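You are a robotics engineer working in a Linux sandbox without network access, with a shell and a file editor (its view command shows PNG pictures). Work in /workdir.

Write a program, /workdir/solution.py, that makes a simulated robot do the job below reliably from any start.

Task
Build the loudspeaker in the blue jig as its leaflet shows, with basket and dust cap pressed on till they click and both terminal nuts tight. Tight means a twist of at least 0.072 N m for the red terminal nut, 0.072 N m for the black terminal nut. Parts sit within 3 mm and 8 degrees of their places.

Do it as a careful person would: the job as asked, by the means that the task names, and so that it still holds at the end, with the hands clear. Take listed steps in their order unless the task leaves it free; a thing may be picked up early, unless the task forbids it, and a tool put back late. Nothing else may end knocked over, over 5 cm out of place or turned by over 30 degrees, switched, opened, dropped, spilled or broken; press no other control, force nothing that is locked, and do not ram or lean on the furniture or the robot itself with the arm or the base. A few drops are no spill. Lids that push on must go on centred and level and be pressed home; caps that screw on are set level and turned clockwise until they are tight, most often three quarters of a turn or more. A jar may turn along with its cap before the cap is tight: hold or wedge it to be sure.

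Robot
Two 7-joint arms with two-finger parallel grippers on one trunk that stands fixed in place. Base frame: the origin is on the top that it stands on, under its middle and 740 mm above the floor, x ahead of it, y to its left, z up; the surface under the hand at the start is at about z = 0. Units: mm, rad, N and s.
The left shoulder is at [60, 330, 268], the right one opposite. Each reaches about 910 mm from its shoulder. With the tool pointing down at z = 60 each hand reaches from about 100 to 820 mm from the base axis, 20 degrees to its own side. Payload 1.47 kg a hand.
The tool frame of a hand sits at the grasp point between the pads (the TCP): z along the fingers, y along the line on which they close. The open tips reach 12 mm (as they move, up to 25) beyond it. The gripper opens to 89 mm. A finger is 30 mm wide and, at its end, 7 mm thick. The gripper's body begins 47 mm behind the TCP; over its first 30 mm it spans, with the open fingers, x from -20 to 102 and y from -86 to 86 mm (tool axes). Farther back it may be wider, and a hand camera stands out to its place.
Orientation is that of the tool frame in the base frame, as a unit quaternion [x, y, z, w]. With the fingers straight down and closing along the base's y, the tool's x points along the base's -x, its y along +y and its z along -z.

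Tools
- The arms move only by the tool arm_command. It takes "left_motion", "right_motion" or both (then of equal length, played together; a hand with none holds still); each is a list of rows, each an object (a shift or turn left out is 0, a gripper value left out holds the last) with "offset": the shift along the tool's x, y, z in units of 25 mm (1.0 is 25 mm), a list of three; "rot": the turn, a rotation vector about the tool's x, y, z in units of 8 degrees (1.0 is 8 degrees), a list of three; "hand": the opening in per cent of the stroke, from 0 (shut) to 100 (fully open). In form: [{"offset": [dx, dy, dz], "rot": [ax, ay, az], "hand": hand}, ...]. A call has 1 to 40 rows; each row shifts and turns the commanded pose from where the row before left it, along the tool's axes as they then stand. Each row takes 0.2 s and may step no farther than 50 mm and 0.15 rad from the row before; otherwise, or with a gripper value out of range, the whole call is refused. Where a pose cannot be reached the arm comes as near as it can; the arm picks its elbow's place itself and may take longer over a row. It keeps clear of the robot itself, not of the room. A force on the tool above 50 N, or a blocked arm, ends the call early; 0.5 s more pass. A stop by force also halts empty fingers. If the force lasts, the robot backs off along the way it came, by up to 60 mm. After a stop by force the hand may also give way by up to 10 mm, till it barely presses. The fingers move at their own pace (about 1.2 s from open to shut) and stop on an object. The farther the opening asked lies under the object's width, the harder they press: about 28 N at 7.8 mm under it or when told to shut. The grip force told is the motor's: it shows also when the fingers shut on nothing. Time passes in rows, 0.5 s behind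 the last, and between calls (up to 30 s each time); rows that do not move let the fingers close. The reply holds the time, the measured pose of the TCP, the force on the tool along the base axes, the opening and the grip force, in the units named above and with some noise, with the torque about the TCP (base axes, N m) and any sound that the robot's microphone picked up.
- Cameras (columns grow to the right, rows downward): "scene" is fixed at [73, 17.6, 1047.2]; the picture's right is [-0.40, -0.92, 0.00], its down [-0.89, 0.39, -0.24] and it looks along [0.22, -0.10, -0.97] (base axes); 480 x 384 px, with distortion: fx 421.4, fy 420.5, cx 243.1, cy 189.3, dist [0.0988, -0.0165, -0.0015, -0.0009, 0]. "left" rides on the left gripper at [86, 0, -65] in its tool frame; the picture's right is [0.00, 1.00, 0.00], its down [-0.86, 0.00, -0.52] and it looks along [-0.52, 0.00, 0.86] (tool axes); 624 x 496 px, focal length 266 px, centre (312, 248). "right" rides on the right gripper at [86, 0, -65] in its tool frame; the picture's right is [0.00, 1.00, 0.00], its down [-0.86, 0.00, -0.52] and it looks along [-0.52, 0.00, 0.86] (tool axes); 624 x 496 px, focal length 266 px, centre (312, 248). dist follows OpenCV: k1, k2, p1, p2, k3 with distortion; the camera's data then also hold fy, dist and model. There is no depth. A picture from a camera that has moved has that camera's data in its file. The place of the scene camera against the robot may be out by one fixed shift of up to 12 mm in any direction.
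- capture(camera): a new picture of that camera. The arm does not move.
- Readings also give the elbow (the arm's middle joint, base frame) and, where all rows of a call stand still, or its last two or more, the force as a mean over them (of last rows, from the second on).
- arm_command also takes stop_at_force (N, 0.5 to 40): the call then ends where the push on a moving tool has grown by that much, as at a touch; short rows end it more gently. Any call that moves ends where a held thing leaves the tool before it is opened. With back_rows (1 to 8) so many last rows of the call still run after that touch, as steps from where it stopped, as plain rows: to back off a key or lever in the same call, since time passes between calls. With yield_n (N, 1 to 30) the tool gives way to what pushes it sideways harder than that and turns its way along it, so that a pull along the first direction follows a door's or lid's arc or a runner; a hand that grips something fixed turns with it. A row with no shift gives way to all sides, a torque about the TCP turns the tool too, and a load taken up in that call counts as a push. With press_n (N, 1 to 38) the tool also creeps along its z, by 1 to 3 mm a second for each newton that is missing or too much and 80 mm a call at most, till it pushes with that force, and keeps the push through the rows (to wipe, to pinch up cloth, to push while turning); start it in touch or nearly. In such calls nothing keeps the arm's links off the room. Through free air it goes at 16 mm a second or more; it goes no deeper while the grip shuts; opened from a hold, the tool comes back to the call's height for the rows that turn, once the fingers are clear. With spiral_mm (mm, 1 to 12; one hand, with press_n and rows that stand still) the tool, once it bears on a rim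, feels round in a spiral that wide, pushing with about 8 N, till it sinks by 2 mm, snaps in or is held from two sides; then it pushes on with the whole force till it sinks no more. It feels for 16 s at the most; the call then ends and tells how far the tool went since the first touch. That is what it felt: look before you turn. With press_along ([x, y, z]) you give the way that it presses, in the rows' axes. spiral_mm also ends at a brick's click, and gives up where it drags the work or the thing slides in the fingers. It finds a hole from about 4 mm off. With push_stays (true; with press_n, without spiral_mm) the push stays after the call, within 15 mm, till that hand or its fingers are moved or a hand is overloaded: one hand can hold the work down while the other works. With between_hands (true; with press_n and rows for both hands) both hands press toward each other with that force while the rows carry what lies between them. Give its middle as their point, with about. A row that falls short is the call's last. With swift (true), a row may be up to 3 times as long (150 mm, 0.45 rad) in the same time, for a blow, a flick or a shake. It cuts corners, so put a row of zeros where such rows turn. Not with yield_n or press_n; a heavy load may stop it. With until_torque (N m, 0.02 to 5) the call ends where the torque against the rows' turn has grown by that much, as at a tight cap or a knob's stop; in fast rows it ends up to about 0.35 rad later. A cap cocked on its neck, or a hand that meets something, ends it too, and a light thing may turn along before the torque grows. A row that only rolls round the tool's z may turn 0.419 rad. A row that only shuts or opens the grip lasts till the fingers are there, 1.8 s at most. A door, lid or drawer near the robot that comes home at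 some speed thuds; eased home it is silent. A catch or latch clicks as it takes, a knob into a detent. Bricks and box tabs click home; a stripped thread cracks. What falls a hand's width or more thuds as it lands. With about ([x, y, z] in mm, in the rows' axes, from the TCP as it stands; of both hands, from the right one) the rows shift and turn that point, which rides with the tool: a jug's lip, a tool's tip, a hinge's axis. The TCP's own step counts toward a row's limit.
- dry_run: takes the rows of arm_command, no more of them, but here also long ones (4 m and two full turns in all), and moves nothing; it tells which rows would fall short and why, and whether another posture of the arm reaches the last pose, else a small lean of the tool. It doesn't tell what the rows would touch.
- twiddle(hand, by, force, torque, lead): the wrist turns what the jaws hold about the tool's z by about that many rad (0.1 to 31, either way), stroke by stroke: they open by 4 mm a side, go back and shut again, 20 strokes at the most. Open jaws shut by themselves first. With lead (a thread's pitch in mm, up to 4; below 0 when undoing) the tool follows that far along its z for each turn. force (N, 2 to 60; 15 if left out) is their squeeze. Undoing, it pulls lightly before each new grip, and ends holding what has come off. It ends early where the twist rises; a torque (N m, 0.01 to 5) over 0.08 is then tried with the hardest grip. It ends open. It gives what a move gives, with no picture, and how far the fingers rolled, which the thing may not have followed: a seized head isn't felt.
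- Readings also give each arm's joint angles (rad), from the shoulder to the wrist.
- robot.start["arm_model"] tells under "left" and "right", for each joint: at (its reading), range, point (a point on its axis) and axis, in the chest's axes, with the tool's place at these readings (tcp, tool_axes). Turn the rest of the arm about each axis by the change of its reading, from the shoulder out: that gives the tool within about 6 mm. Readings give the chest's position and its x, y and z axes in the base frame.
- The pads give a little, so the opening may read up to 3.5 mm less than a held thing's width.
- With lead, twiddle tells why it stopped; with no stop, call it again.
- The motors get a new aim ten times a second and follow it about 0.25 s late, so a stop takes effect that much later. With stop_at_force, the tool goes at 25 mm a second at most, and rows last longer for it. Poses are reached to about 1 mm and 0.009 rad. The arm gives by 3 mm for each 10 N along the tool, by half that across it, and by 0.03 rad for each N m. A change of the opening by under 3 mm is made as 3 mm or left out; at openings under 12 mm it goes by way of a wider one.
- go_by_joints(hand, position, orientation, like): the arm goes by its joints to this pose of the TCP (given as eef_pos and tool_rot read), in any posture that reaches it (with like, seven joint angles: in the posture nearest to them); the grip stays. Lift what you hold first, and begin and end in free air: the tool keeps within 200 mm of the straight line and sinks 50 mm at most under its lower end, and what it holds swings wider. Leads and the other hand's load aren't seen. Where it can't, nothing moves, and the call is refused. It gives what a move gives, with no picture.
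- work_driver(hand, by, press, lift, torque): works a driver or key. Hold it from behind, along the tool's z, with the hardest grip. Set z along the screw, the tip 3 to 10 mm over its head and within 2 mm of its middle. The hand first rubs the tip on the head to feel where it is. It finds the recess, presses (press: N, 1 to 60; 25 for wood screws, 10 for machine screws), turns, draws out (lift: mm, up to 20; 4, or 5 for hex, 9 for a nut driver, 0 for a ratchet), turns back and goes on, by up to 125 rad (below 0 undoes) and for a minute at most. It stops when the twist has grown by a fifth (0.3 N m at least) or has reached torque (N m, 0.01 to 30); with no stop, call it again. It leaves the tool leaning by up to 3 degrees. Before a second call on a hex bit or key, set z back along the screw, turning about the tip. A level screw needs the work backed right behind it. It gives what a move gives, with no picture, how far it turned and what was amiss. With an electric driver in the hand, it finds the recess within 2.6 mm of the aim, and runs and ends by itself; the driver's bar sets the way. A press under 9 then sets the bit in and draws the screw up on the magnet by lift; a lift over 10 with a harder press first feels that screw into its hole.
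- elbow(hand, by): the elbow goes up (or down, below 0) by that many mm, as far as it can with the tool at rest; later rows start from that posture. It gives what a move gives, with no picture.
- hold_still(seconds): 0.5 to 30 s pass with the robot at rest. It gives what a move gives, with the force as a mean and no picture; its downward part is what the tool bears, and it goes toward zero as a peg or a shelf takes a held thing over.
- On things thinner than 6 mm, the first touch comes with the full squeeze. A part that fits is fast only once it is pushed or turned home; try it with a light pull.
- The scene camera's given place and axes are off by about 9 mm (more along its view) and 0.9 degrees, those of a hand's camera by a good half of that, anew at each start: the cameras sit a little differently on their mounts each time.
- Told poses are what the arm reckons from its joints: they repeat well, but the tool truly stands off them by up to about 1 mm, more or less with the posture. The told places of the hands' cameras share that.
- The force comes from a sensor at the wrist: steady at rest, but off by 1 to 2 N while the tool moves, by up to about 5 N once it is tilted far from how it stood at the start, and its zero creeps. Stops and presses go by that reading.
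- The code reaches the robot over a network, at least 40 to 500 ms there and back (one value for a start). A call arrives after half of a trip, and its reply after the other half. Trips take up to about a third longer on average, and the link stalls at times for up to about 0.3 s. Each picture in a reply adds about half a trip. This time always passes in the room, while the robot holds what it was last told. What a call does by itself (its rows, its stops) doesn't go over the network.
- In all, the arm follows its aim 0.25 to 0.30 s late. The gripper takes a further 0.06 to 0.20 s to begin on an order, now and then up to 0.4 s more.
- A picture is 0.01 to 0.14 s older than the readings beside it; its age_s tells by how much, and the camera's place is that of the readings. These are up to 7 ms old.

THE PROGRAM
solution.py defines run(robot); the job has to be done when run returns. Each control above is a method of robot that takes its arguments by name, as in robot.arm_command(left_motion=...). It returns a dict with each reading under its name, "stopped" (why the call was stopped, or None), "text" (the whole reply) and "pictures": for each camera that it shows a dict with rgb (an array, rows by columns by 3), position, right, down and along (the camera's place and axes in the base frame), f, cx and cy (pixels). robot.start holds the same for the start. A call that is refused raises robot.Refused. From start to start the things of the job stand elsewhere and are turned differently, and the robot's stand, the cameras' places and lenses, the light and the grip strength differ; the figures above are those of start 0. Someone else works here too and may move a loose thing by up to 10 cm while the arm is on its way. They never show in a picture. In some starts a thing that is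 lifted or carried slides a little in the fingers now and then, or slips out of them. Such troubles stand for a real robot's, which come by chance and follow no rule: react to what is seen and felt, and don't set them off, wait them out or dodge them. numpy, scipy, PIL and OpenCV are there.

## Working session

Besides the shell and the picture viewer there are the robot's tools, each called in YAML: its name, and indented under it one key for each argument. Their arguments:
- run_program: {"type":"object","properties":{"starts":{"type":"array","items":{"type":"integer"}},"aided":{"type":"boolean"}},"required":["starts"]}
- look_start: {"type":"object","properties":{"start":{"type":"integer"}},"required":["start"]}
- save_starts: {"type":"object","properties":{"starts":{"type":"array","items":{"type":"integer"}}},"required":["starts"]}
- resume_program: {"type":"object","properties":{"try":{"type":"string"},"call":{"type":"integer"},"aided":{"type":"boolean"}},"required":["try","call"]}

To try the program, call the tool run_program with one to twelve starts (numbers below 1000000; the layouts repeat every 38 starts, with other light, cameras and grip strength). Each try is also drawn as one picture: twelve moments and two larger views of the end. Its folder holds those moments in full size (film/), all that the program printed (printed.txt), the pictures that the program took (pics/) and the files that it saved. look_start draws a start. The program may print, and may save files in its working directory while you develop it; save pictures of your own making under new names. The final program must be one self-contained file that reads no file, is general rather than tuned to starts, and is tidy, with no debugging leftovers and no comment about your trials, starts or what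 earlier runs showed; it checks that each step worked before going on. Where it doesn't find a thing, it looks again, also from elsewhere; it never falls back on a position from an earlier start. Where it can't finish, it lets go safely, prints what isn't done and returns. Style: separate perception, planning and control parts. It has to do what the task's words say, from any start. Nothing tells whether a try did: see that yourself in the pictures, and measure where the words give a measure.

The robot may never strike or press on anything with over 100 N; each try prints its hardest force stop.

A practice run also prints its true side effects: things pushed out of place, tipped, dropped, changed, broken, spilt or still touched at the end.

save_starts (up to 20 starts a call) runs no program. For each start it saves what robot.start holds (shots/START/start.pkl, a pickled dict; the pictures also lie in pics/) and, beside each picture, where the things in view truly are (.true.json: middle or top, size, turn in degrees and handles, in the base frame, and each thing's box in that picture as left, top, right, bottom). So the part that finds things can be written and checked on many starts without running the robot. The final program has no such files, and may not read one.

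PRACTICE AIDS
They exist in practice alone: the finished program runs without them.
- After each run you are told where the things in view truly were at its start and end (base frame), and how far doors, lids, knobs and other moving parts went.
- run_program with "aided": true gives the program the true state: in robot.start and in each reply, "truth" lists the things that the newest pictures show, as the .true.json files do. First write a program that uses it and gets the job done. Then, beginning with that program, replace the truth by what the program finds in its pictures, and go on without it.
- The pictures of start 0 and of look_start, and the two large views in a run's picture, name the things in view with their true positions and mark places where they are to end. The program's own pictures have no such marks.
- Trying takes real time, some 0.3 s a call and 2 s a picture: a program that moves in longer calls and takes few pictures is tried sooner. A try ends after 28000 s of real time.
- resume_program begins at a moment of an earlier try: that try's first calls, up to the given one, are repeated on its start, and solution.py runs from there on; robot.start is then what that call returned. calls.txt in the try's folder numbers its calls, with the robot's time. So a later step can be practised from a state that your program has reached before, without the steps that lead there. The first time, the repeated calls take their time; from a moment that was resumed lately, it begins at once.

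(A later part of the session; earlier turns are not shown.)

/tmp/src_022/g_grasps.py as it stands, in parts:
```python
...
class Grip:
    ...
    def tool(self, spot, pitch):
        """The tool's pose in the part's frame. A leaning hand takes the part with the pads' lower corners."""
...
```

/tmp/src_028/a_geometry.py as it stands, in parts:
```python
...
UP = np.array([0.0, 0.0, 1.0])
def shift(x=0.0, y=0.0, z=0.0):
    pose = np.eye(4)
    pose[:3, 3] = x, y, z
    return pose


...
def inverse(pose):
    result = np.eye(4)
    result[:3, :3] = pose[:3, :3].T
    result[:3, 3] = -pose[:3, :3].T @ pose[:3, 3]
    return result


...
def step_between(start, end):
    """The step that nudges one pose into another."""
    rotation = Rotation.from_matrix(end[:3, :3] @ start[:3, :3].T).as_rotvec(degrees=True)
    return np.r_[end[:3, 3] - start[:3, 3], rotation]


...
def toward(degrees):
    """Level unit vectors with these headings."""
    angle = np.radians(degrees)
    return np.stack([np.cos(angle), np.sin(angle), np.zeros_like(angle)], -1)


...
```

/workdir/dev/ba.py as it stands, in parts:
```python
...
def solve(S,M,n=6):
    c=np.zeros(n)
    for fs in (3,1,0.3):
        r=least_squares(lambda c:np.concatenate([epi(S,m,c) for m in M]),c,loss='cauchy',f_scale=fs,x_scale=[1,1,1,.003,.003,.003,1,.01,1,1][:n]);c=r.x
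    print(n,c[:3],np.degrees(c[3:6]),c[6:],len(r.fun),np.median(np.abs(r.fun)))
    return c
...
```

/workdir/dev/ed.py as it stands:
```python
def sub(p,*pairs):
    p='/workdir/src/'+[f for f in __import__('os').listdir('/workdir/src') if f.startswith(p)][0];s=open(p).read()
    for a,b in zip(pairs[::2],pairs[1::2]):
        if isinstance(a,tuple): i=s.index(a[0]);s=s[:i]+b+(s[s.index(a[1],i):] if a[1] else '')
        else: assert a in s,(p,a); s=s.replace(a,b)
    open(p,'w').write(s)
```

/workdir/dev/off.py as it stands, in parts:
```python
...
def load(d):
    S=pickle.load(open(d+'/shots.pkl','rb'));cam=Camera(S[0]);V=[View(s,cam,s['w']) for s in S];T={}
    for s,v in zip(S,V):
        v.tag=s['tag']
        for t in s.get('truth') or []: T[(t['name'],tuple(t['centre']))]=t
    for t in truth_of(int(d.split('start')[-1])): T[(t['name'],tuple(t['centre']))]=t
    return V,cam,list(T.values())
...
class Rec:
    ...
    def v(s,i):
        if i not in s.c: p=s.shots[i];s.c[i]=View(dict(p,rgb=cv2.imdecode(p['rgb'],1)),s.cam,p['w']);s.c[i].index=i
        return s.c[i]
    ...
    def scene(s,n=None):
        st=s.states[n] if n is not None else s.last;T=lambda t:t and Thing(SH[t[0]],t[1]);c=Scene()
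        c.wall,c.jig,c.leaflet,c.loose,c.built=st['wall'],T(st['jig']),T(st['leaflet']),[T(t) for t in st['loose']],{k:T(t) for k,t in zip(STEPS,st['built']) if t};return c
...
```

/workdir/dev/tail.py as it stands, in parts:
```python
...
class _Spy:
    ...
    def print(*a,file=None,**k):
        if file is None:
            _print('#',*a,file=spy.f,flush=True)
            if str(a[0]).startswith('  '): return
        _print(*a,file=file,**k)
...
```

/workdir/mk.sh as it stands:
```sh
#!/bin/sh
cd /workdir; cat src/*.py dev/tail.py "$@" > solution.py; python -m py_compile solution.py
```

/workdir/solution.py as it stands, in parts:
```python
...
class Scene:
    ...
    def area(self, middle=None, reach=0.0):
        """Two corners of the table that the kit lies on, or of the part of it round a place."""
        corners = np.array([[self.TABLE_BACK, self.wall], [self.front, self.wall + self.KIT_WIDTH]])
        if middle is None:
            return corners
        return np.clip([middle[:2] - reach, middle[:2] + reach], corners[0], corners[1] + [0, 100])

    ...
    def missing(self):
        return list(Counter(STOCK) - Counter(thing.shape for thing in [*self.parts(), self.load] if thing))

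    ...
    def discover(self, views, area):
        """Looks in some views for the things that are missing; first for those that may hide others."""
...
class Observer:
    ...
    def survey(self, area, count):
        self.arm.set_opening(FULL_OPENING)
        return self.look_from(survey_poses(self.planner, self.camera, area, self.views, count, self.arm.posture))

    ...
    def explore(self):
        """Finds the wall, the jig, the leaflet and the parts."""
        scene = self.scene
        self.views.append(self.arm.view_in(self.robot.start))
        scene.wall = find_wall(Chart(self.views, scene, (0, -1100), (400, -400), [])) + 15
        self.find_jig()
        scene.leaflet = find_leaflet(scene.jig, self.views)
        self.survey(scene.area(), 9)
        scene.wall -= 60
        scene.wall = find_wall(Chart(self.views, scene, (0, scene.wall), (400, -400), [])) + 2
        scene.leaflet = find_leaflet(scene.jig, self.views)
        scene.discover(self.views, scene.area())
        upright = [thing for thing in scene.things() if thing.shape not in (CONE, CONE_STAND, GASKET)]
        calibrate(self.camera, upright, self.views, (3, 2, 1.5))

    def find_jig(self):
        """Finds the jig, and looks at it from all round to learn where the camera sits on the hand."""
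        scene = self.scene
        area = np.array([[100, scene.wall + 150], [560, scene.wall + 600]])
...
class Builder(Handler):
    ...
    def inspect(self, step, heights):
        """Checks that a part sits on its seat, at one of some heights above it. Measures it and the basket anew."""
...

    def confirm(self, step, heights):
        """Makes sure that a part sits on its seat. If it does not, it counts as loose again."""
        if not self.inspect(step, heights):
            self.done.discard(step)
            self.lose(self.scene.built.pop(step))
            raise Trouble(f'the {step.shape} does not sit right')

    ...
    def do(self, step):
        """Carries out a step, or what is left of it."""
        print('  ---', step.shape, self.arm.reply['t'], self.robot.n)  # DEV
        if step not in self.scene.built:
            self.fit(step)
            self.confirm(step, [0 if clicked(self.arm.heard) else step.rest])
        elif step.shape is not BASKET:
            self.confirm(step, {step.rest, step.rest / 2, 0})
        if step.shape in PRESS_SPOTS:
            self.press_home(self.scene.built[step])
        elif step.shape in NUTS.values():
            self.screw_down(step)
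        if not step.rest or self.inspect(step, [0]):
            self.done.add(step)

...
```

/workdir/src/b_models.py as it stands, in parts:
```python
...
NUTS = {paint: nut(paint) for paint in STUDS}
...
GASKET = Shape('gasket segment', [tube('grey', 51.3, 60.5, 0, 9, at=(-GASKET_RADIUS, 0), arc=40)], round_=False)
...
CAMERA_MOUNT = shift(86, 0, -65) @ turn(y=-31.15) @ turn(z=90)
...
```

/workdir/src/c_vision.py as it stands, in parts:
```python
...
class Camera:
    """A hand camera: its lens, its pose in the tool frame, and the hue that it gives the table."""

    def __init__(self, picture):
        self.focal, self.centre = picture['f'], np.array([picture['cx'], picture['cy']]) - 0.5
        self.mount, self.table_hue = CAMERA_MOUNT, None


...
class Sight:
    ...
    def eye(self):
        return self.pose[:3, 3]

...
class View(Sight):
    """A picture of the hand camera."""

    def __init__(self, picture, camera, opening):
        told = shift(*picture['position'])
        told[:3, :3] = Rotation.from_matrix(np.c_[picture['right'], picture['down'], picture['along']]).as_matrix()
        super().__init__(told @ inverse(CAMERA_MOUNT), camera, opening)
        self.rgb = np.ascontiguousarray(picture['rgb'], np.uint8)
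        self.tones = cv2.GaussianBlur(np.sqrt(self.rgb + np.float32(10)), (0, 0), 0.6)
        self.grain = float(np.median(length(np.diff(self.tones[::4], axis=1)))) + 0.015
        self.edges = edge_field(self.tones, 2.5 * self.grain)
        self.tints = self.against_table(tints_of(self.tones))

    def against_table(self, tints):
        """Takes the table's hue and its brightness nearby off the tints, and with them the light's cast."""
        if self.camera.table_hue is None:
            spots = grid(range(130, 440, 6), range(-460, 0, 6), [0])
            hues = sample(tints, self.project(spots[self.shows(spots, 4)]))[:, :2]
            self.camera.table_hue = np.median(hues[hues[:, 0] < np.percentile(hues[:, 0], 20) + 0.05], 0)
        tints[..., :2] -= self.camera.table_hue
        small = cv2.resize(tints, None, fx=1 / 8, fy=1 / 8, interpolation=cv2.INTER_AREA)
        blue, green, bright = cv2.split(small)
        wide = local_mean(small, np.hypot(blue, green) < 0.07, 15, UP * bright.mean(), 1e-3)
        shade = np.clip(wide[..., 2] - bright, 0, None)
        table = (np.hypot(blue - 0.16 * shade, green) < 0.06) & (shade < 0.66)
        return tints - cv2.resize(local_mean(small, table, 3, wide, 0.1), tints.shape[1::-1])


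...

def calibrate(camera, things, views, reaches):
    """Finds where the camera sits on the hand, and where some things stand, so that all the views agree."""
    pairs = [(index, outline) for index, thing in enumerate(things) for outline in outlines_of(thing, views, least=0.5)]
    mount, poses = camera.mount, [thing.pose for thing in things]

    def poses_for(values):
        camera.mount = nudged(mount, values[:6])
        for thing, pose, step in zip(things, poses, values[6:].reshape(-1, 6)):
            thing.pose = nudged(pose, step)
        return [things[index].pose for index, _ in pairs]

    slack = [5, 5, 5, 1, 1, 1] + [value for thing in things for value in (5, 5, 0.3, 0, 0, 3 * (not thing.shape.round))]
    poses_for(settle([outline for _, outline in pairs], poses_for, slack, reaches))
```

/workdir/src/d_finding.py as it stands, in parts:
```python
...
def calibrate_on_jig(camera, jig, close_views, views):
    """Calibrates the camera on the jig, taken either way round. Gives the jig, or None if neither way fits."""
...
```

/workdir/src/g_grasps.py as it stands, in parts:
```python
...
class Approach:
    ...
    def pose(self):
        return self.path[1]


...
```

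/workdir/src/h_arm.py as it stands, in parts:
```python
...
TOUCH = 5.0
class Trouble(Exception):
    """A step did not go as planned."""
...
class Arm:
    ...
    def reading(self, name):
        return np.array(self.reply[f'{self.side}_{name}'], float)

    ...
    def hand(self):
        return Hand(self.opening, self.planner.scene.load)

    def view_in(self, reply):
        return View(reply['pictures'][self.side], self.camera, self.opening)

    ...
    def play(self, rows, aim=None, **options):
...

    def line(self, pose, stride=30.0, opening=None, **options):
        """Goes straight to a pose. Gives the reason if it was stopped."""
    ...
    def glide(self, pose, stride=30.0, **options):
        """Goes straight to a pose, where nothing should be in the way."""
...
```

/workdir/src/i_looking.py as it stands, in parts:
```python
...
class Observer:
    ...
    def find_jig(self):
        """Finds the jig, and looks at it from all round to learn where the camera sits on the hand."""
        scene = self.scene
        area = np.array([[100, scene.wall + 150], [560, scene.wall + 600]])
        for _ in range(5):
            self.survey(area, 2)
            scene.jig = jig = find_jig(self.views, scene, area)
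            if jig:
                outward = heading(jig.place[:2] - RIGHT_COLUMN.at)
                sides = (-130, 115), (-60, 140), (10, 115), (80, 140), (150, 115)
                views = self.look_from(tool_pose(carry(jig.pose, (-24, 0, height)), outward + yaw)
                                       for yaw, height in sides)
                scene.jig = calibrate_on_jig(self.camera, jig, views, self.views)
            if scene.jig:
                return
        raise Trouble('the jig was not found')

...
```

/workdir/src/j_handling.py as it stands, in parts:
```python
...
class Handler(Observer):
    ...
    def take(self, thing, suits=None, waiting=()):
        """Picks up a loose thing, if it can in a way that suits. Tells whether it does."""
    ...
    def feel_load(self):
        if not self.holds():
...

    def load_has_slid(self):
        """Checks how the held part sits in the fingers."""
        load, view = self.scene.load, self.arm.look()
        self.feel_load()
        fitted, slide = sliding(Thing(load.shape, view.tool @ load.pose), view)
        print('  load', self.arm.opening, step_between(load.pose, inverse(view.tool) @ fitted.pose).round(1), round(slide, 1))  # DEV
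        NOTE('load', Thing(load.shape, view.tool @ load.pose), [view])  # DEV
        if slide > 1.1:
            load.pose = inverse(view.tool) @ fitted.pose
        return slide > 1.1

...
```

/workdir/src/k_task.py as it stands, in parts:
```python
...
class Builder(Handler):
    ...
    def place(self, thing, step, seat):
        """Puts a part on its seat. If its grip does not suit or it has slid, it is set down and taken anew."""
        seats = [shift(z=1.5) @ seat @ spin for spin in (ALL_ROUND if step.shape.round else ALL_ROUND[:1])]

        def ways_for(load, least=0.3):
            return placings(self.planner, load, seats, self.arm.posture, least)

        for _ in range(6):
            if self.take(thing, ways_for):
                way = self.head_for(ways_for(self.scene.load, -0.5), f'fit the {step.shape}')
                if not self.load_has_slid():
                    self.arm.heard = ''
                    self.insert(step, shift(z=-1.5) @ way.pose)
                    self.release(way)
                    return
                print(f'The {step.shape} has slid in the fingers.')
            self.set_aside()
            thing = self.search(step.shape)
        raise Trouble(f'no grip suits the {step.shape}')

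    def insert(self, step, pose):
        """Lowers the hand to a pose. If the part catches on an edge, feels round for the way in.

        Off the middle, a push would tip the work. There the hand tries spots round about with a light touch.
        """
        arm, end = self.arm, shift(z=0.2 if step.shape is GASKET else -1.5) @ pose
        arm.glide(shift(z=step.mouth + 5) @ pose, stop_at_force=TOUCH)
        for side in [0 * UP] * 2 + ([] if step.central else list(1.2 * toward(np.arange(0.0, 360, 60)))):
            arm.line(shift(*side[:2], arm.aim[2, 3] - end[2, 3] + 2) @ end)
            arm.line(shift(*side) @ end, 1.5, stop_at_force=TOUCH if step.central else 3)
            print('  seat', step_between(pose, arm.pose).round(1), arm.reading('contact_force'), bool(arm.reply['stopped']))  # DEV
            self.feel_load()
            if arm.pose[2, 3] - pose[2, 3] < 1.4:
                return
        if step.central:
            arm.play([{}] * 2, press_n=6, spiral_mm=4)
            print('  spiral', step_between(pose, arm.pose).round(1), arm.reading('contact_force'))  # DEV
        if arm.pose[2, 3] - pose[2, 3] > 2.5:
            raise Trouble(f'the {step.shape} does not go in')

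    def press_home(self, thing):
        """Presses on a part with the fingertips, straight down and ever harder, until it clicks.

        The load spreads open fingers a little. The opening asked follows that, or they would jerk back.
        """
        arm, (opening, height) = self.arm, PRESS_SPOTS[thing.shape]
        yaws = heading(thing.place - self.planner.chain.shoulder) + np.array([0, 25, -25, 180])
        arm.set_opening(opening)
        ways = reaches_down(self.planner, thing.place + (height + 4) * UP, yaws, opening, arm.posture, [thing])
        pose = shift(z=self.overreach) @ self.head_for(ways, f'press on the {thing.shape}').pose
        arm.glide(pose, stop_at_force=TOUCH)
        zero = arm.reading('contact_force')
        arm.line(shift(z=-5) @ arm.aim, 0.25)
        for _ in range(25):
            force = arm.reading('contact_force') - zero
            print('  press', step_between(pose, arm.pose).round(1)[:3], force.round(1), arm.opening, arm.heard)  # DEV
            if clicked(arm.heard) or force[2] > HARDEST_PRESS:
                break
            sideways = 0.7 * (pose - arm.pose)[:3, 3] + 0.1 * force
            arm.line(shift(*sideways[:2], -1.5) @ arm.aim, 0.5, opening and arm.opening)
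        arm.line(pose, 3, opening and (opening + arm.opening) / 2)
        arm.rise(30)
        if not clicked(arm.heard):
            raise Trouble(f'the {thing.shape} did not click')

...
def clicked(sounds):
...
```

```bash
cd /workdir && cp -r src /tmp/src_031 && cat > /tmp/e.py <<'E'
exec(open('/workdir/dev/ed.py').read())
sub('c_','''    """A hand camera: its lens, its pose in the tool frame, and the hue that it gives the table."""''',
'''    """A hand camera: its lens, its true and its told pose in the tool frame, and the hue that it gives the table."""''',
'self.mount, self.table_hue = CAMERA_MOUNT, None','self.mount, self.told_mount, self.table_hue = CAMERA_MOUNT, CAMERA_MOUNT, None',
'''    """A picture of the hand camera."""

    def __init__(self, picture, camera, opening):''','''    """A picture of the hand camera, with the tool's place as it was read beside it."""

    def __init__(self, picture, camera, opening, reading):''',
'''        super().__init__(told @ inverse(CAMERA_MOUNT), camera, opening)
        self.rgb = np.ascontiguousarray(picture['rgb'], np.uint8)
''','''        super().__init__(told @ inverse(camera.told_mount), camera, opening)
        self.reading, self.rgb = reading, np.ascontiguousarray(picture['rgb'], np.uint8)
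''',
'def calibrate(camera, things, views, reaches):','''def align_with_readings(camera, views):
    """Finds the camera's told place on the hand, from views at several yaws, and corrects them.

    The readings are off by a small shift of their own, which does not turn with the hand.
    """
    slopes = np.vstack([np.c_[view.tool[:3, :3], np.eye(3, 2)] for view in views])
    gaps = np.hstack([view.reading - view.tool[:3, 3] for view in views])
    change = shift(*np.linalg.solve(slopes.T @ slopes + np.diag([0, 0, 0, 0.1, 0.1]), slopes.T @ gaps)[:3])
    camera.told_mount = inverse(change) @ camera.told_mount
    for view in views:
        view.tool = view.tool @ change


def calibrate(camera, things, views, reaches):''')
sub('h_',"self.camera, self.opening)","self.camera, self.opening, self.reading('eef_pos'))")
sub('i_',"                scene.jig = calibrate_on_jig(","                align_with_readings(self.camera, self.views)\n                scene.jig = calibrate_on_jig(")
sub('j_','def load_has_slid(self):','def load_has_slid(self, limit=1.1):','if slide > 1.1:','if slide > limit:','return slide > 1.1','return slide > limit')
sub('k_','''        for _ in range(6):
            if self.take(thing, ways_for):''','''        for limit in (0.9, 1.0, 1.1, 1.2, 1.4, 1.6):
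            if self.take(thing, ways_for):''','if not self.load_has_slid():','if not self.load_has_slid(limit):',
('        """Lowers the hand to a pose. If','    def press_home'),'''        """Lowers the hand to a pose. If the part catches on an edge, feels round for the way in.

        Off the middle, a push would tip the work. There the hand tries spots round about with a light touch.
        A part that clicks, or that draws the work up with it, is on its seat even if the hand stands too high.
        """
        arm, end = self.arm, shift(z=0.2 if step.shape is GASKET else -1.5) @ pose
        arm.glide(shift(z=step.mouth + 5) @ pose, stop_at_force=TOUCH)
        zero = arm.reading('contact_force')
        for side in [0 * UP] * 2 + ([] if step.central else list(1.2 * toward(np.arange(0.0, 360, 60)))):
            arm.line(shift(*side[:2], arm.aim[2, 3] - end[2, 3] + 2) @ end)
            threaded = step.shape in NUTS.values() and (zero - arm.reading('contact_force'))[2] > 1.2
            arm.line(shift(*side) @ end, 1.5, stop_at_force=TOUCH if step.central else 3)
            print('  seat', step_between(pose, arm.pose).round(1), arm.reading('contact_force'), bool(arm.reply['stopped']), threaded)  # DEV
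            self.feel_load()
            if arm.pose[2, 3] - pose[2, 3] < 1.4 or threaded or clicked(arm.heard):
                return
        if step.central:
            arm.play([{}] * 2, press_n=6, spiral_mm=4)
            print('  spiral', step_between(pose, arm.pose).round(1), arm.reading('contact_force'))  # DEV
        if arm.pose[2, 3] - pose[2, 3] > 2.5 and not clicked(arm.heard):
            raise Trouble(f'the {step.shape} does not go in')

''')
E
python3 /tmp/e.py; sed -i "s/s.cam,p\['w'\])/s.cam,p['w'],None)/; s/View(s,cam,s\['w'\])/View(s,cam,s['w'],None)/" dev/off.py; grep -ho "heard: [a-z ,]*" runs/0{25,28,31}*/log.txt | sort | uniq -c; for r in 84 85 86 87 90 91; do echo == $r; grep -v "^ " runs/031_start$r/printed.txt | uniq -c | head -14 | cut -c1-150; done
```

```text
     40 heard: snap
      4 heard: thud
== 84
      1 Moving the cone out of the way.
      1 Trouble: the fingers do not hold the cone.
      1 Trouble: stopped in row 6 (right hand): the held thing left the tool.
      1 Trouble: the gasket segment is not where it was.
      1 Trouble: the fingers missed the black nut.
      7 Trouble: there is no way to fit the gasket segment.
      1 Trouble: stopped in row 6 (right hand): the held thing left the tool.
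      4 Trouble: there is no way to fit the gasket segment.
      1 Giving up: too many tries failed.
      1 Not done: gasket segment, gasket segment, gasket segment, gasket segment
      1 cpu 120
== 85
      1 Drawing the gasket segment into the open.
      1 Trouble: the fingers do not hold the gasket segment.
      1 The loudspeaker is built.
      1 cpu 93
== 86
      1 Trouble: the fingers do not hold the copper ring.
      1 Moving the cone out of the way.
      1 Trouble: stopped in row 3 (right hand): the force on the tool changed by as much as was asked.
      1 Moving the gasket segment out of the way.
      1 The loudspeaker is built.
      1 cpu 115
== 87
      1 The copper ring has slid in the fingers.
      2 Trouble: stopped (right hand): the held thing left the tool.
      1 The loudspeaker is built.
      1 cpu 107
== 90
      1 Moving the cone out of the way.
      1 The loudspeaker is built.
      1 cpu 95
== 91
      1 Moving the cone out of the way.
      1 The loudspeaker is built.
      1 cpu 110
```

```bash
cd /workdir && grep -c align_with src/*.py | grep -v :0; for r in 85 86; do echo == $r; ./pr 031_start$r 150 | grep -B5 -A4 "^Trouble"; done; grep -h "heard: thud" runs/0{25,28,31}*/log.txt | cut -c1-60; grep -l "heard: thud" runs/0{25,28,31}*/log.txt; for d in runs/0{25,28,31}*; do ./pr $(basename $d) 110 | grep -A4 " 77.8 " | grep -e " 77.8 " -e Trouble | sed "s/^/$(basename $d) /"; done
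```

```text
src/c_vision.py:1
src/i_looking.py:1
== 85
basket [-0.5 -0.8 28.3 -0.1 0.3 -0.8] 0.88
built gasket segment [0 -0.1 -0.1 1.3 0 -0.7] 0.82 True
--- gasket segment 1197.5 665
locate gasket segment [-0.6 -0.4 -0.2 0 0 0.4] [308 -386.7 -0.2] 0.7
down gasket segment lean 0 10.5 0.0 True [-0.4 0.4 -0.2 -0.1 0 0]
Trouble: the fingers do not hold the gasket segment.
found gasket segment [316 -439 -1.] 0 0.8
--- gasket segment 1228.4 683
locate gasket segment [0.2 -0.2 0] [161.4 -499.4 0] 0.75
down gasket segment lean 34 10.5 9.7 False [-0.1 0.2 0.1 -0.2 0 0]
== 86
seat [0 -0.2 -0.1 -0.1 0 0.1] [0 -0.8 0.2] True
built pole plate [0.1 0.2 -0.1 -0.5 0.3 0] 0.96 True
--- copper ring 155.1 90
locate copper ring [0 0.1 0.1] [286.7 -342.8 -0.1] 1.0
down copper ring lean 0 26 0.0 True [-0.6 -0.2 -0.4 0.2 0 0.1]
Trouble: the fingers do not hold the copper ring.
found copper ring [263 -295 0.] 0 0.85
--- copper ring 183.1 108
locate copper ring [0 0 0.1] [263.4 -295 0.1] 0.98
down copper ring lean 0 26 26.0 True [-0.2 -0.3 -0.2 0.2 0.1 -0.1]
--
down black collar lean 29 15 14.7 False [0 0.5 -0.3 -0.3 0.2 -0.2]
grip [-0.6 0 0.3] 0.95
load 14.7 [-0.6 0 0.3] 0.2
aside [349 -702 29.] 0 [0.4 -0.3 -0.7 -0.1 0.1 0.2]
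locate black collar [0.2 0.2 0.3] [342.2 -701.8 0.3] 0.87
Trouble: stopped in row 3 (right hand): the force on the tool changed by as much as was asked.
found black collar [342 -702 0] 0 0.87
found gasket segment [330 -687 0] 0 0.86
--- black collar 525.5 310
Moving the gasket segment out of the way.
440 arm_command {'right_motion': (1, {'hand': 100.0})} -> 85
193 go_by_joints {'hand': 'right', 'position': [385.1, -134.
197 go_by_joints {'hand': 'right', 'position': [211.77, -46.
527 go_by_joints {'hand': 'right', 'position': [385.01, -136
runs/025_start42/log.txt
runs/028_start51/log.txt
runs/031_start84/log.txt
runs/031_start87/log.txt
025_start39 down gasket segment lean 16 77.8 False [-0.3 0.3 0 -0.2 0 -0.3] 0.92
028_start39 down gasket segment lean 16 77.8 78.3 False [0.4 0.2 -0.1 0 0.1 0]
028_start77 down gasket segment lean 16 77.8 78.5 False [0.1 -0.1 0.4 -0.1 0.2 -0.2]
028_start78 down gasket segment lean 16 77.8 78.4 False [0.4 -0.3 0.3 0.1 0.1 0]
028_start80 down gasket segment lean 8 77.8 78.3 False [-0.1 0.4 0.5 0 -0.1 0]
028_start81 down gasket segment lean 50 77.8 78.4 False [-0.2 -0.2 0.4 0.2 0.2 -0.2]
031_start83 down gasket segment lean 16 77.8 78.4 False [0.2 0.1 0.4 -0.1 0.1 0.2]
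031_start83 Trouble: the fingers do not hold the gasket segment.
031_start84 down gasket segment lean 8 77.8 78.3 False [0.5 -0.3 0 0 0.1 0]
031_start86 down gasket segment lean 16 77.8 78.3 False [0.7 0.6 0.8 0 -0.2 -0.1]
031_start87 down gasket segment lean 0 77.8 78.3 False [-0.5 0 0 -0.1 -0.1 0.2]
031_start90 down gasket segment lean 25 77.8 78.3 False [0.4 -0.2 0.5 -0.1 -0.1 0.1]
031_start90 down gasket segment lean 0 77.8 78.3 False [0.2 -0.4 0.6 0 0.1 -0.1]
031_start91 down gasket segment lean 25 77.8 78.3 False [-0.4 0 0.3 -0.2 0.1 0]
```

```bash
cd /workdir && cat > /tmp/e.py <<'E'
exec(open('/workdir/dev/ed.py').read())
sub('i_','''        calibrate(self.camera, upright, self.views, (3, 2, 1.5))
''','''        calibrate(self.camera, upright, self.views, (3, 2, 1.5))
        if scene.missing():
            self.survey(scene.area(), 6)
            scene.discover(self.views, scene.area())
''')
sub('k_','''            self.confirm(step, [0 if clicked(self.arm.heard) else step.rest])
''','''            self.confirm(step, [0 if clicked(self.arm.heard) else step.rest], fast=clicked(self.arm.heard))
''','''    def confirm(self, step, heights):
        """Makes sure that a part sits on its seat. If it does not, it counts as loose again."""
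        if not self.inspect(step, heights):''','''    def confirm(self, step, heights, fast=False):
        """Makes sure that a part sits on its seat. If it does not, it counts as loose again, unless it is fast."""
        if not self.inspect(step, heights) and not fast:''')
E
python3 /tmp/e.py && ./mk.sh && python3 -c "import ast;ast.parse(open('solution.py').read())"
```

```text
(no output)
```

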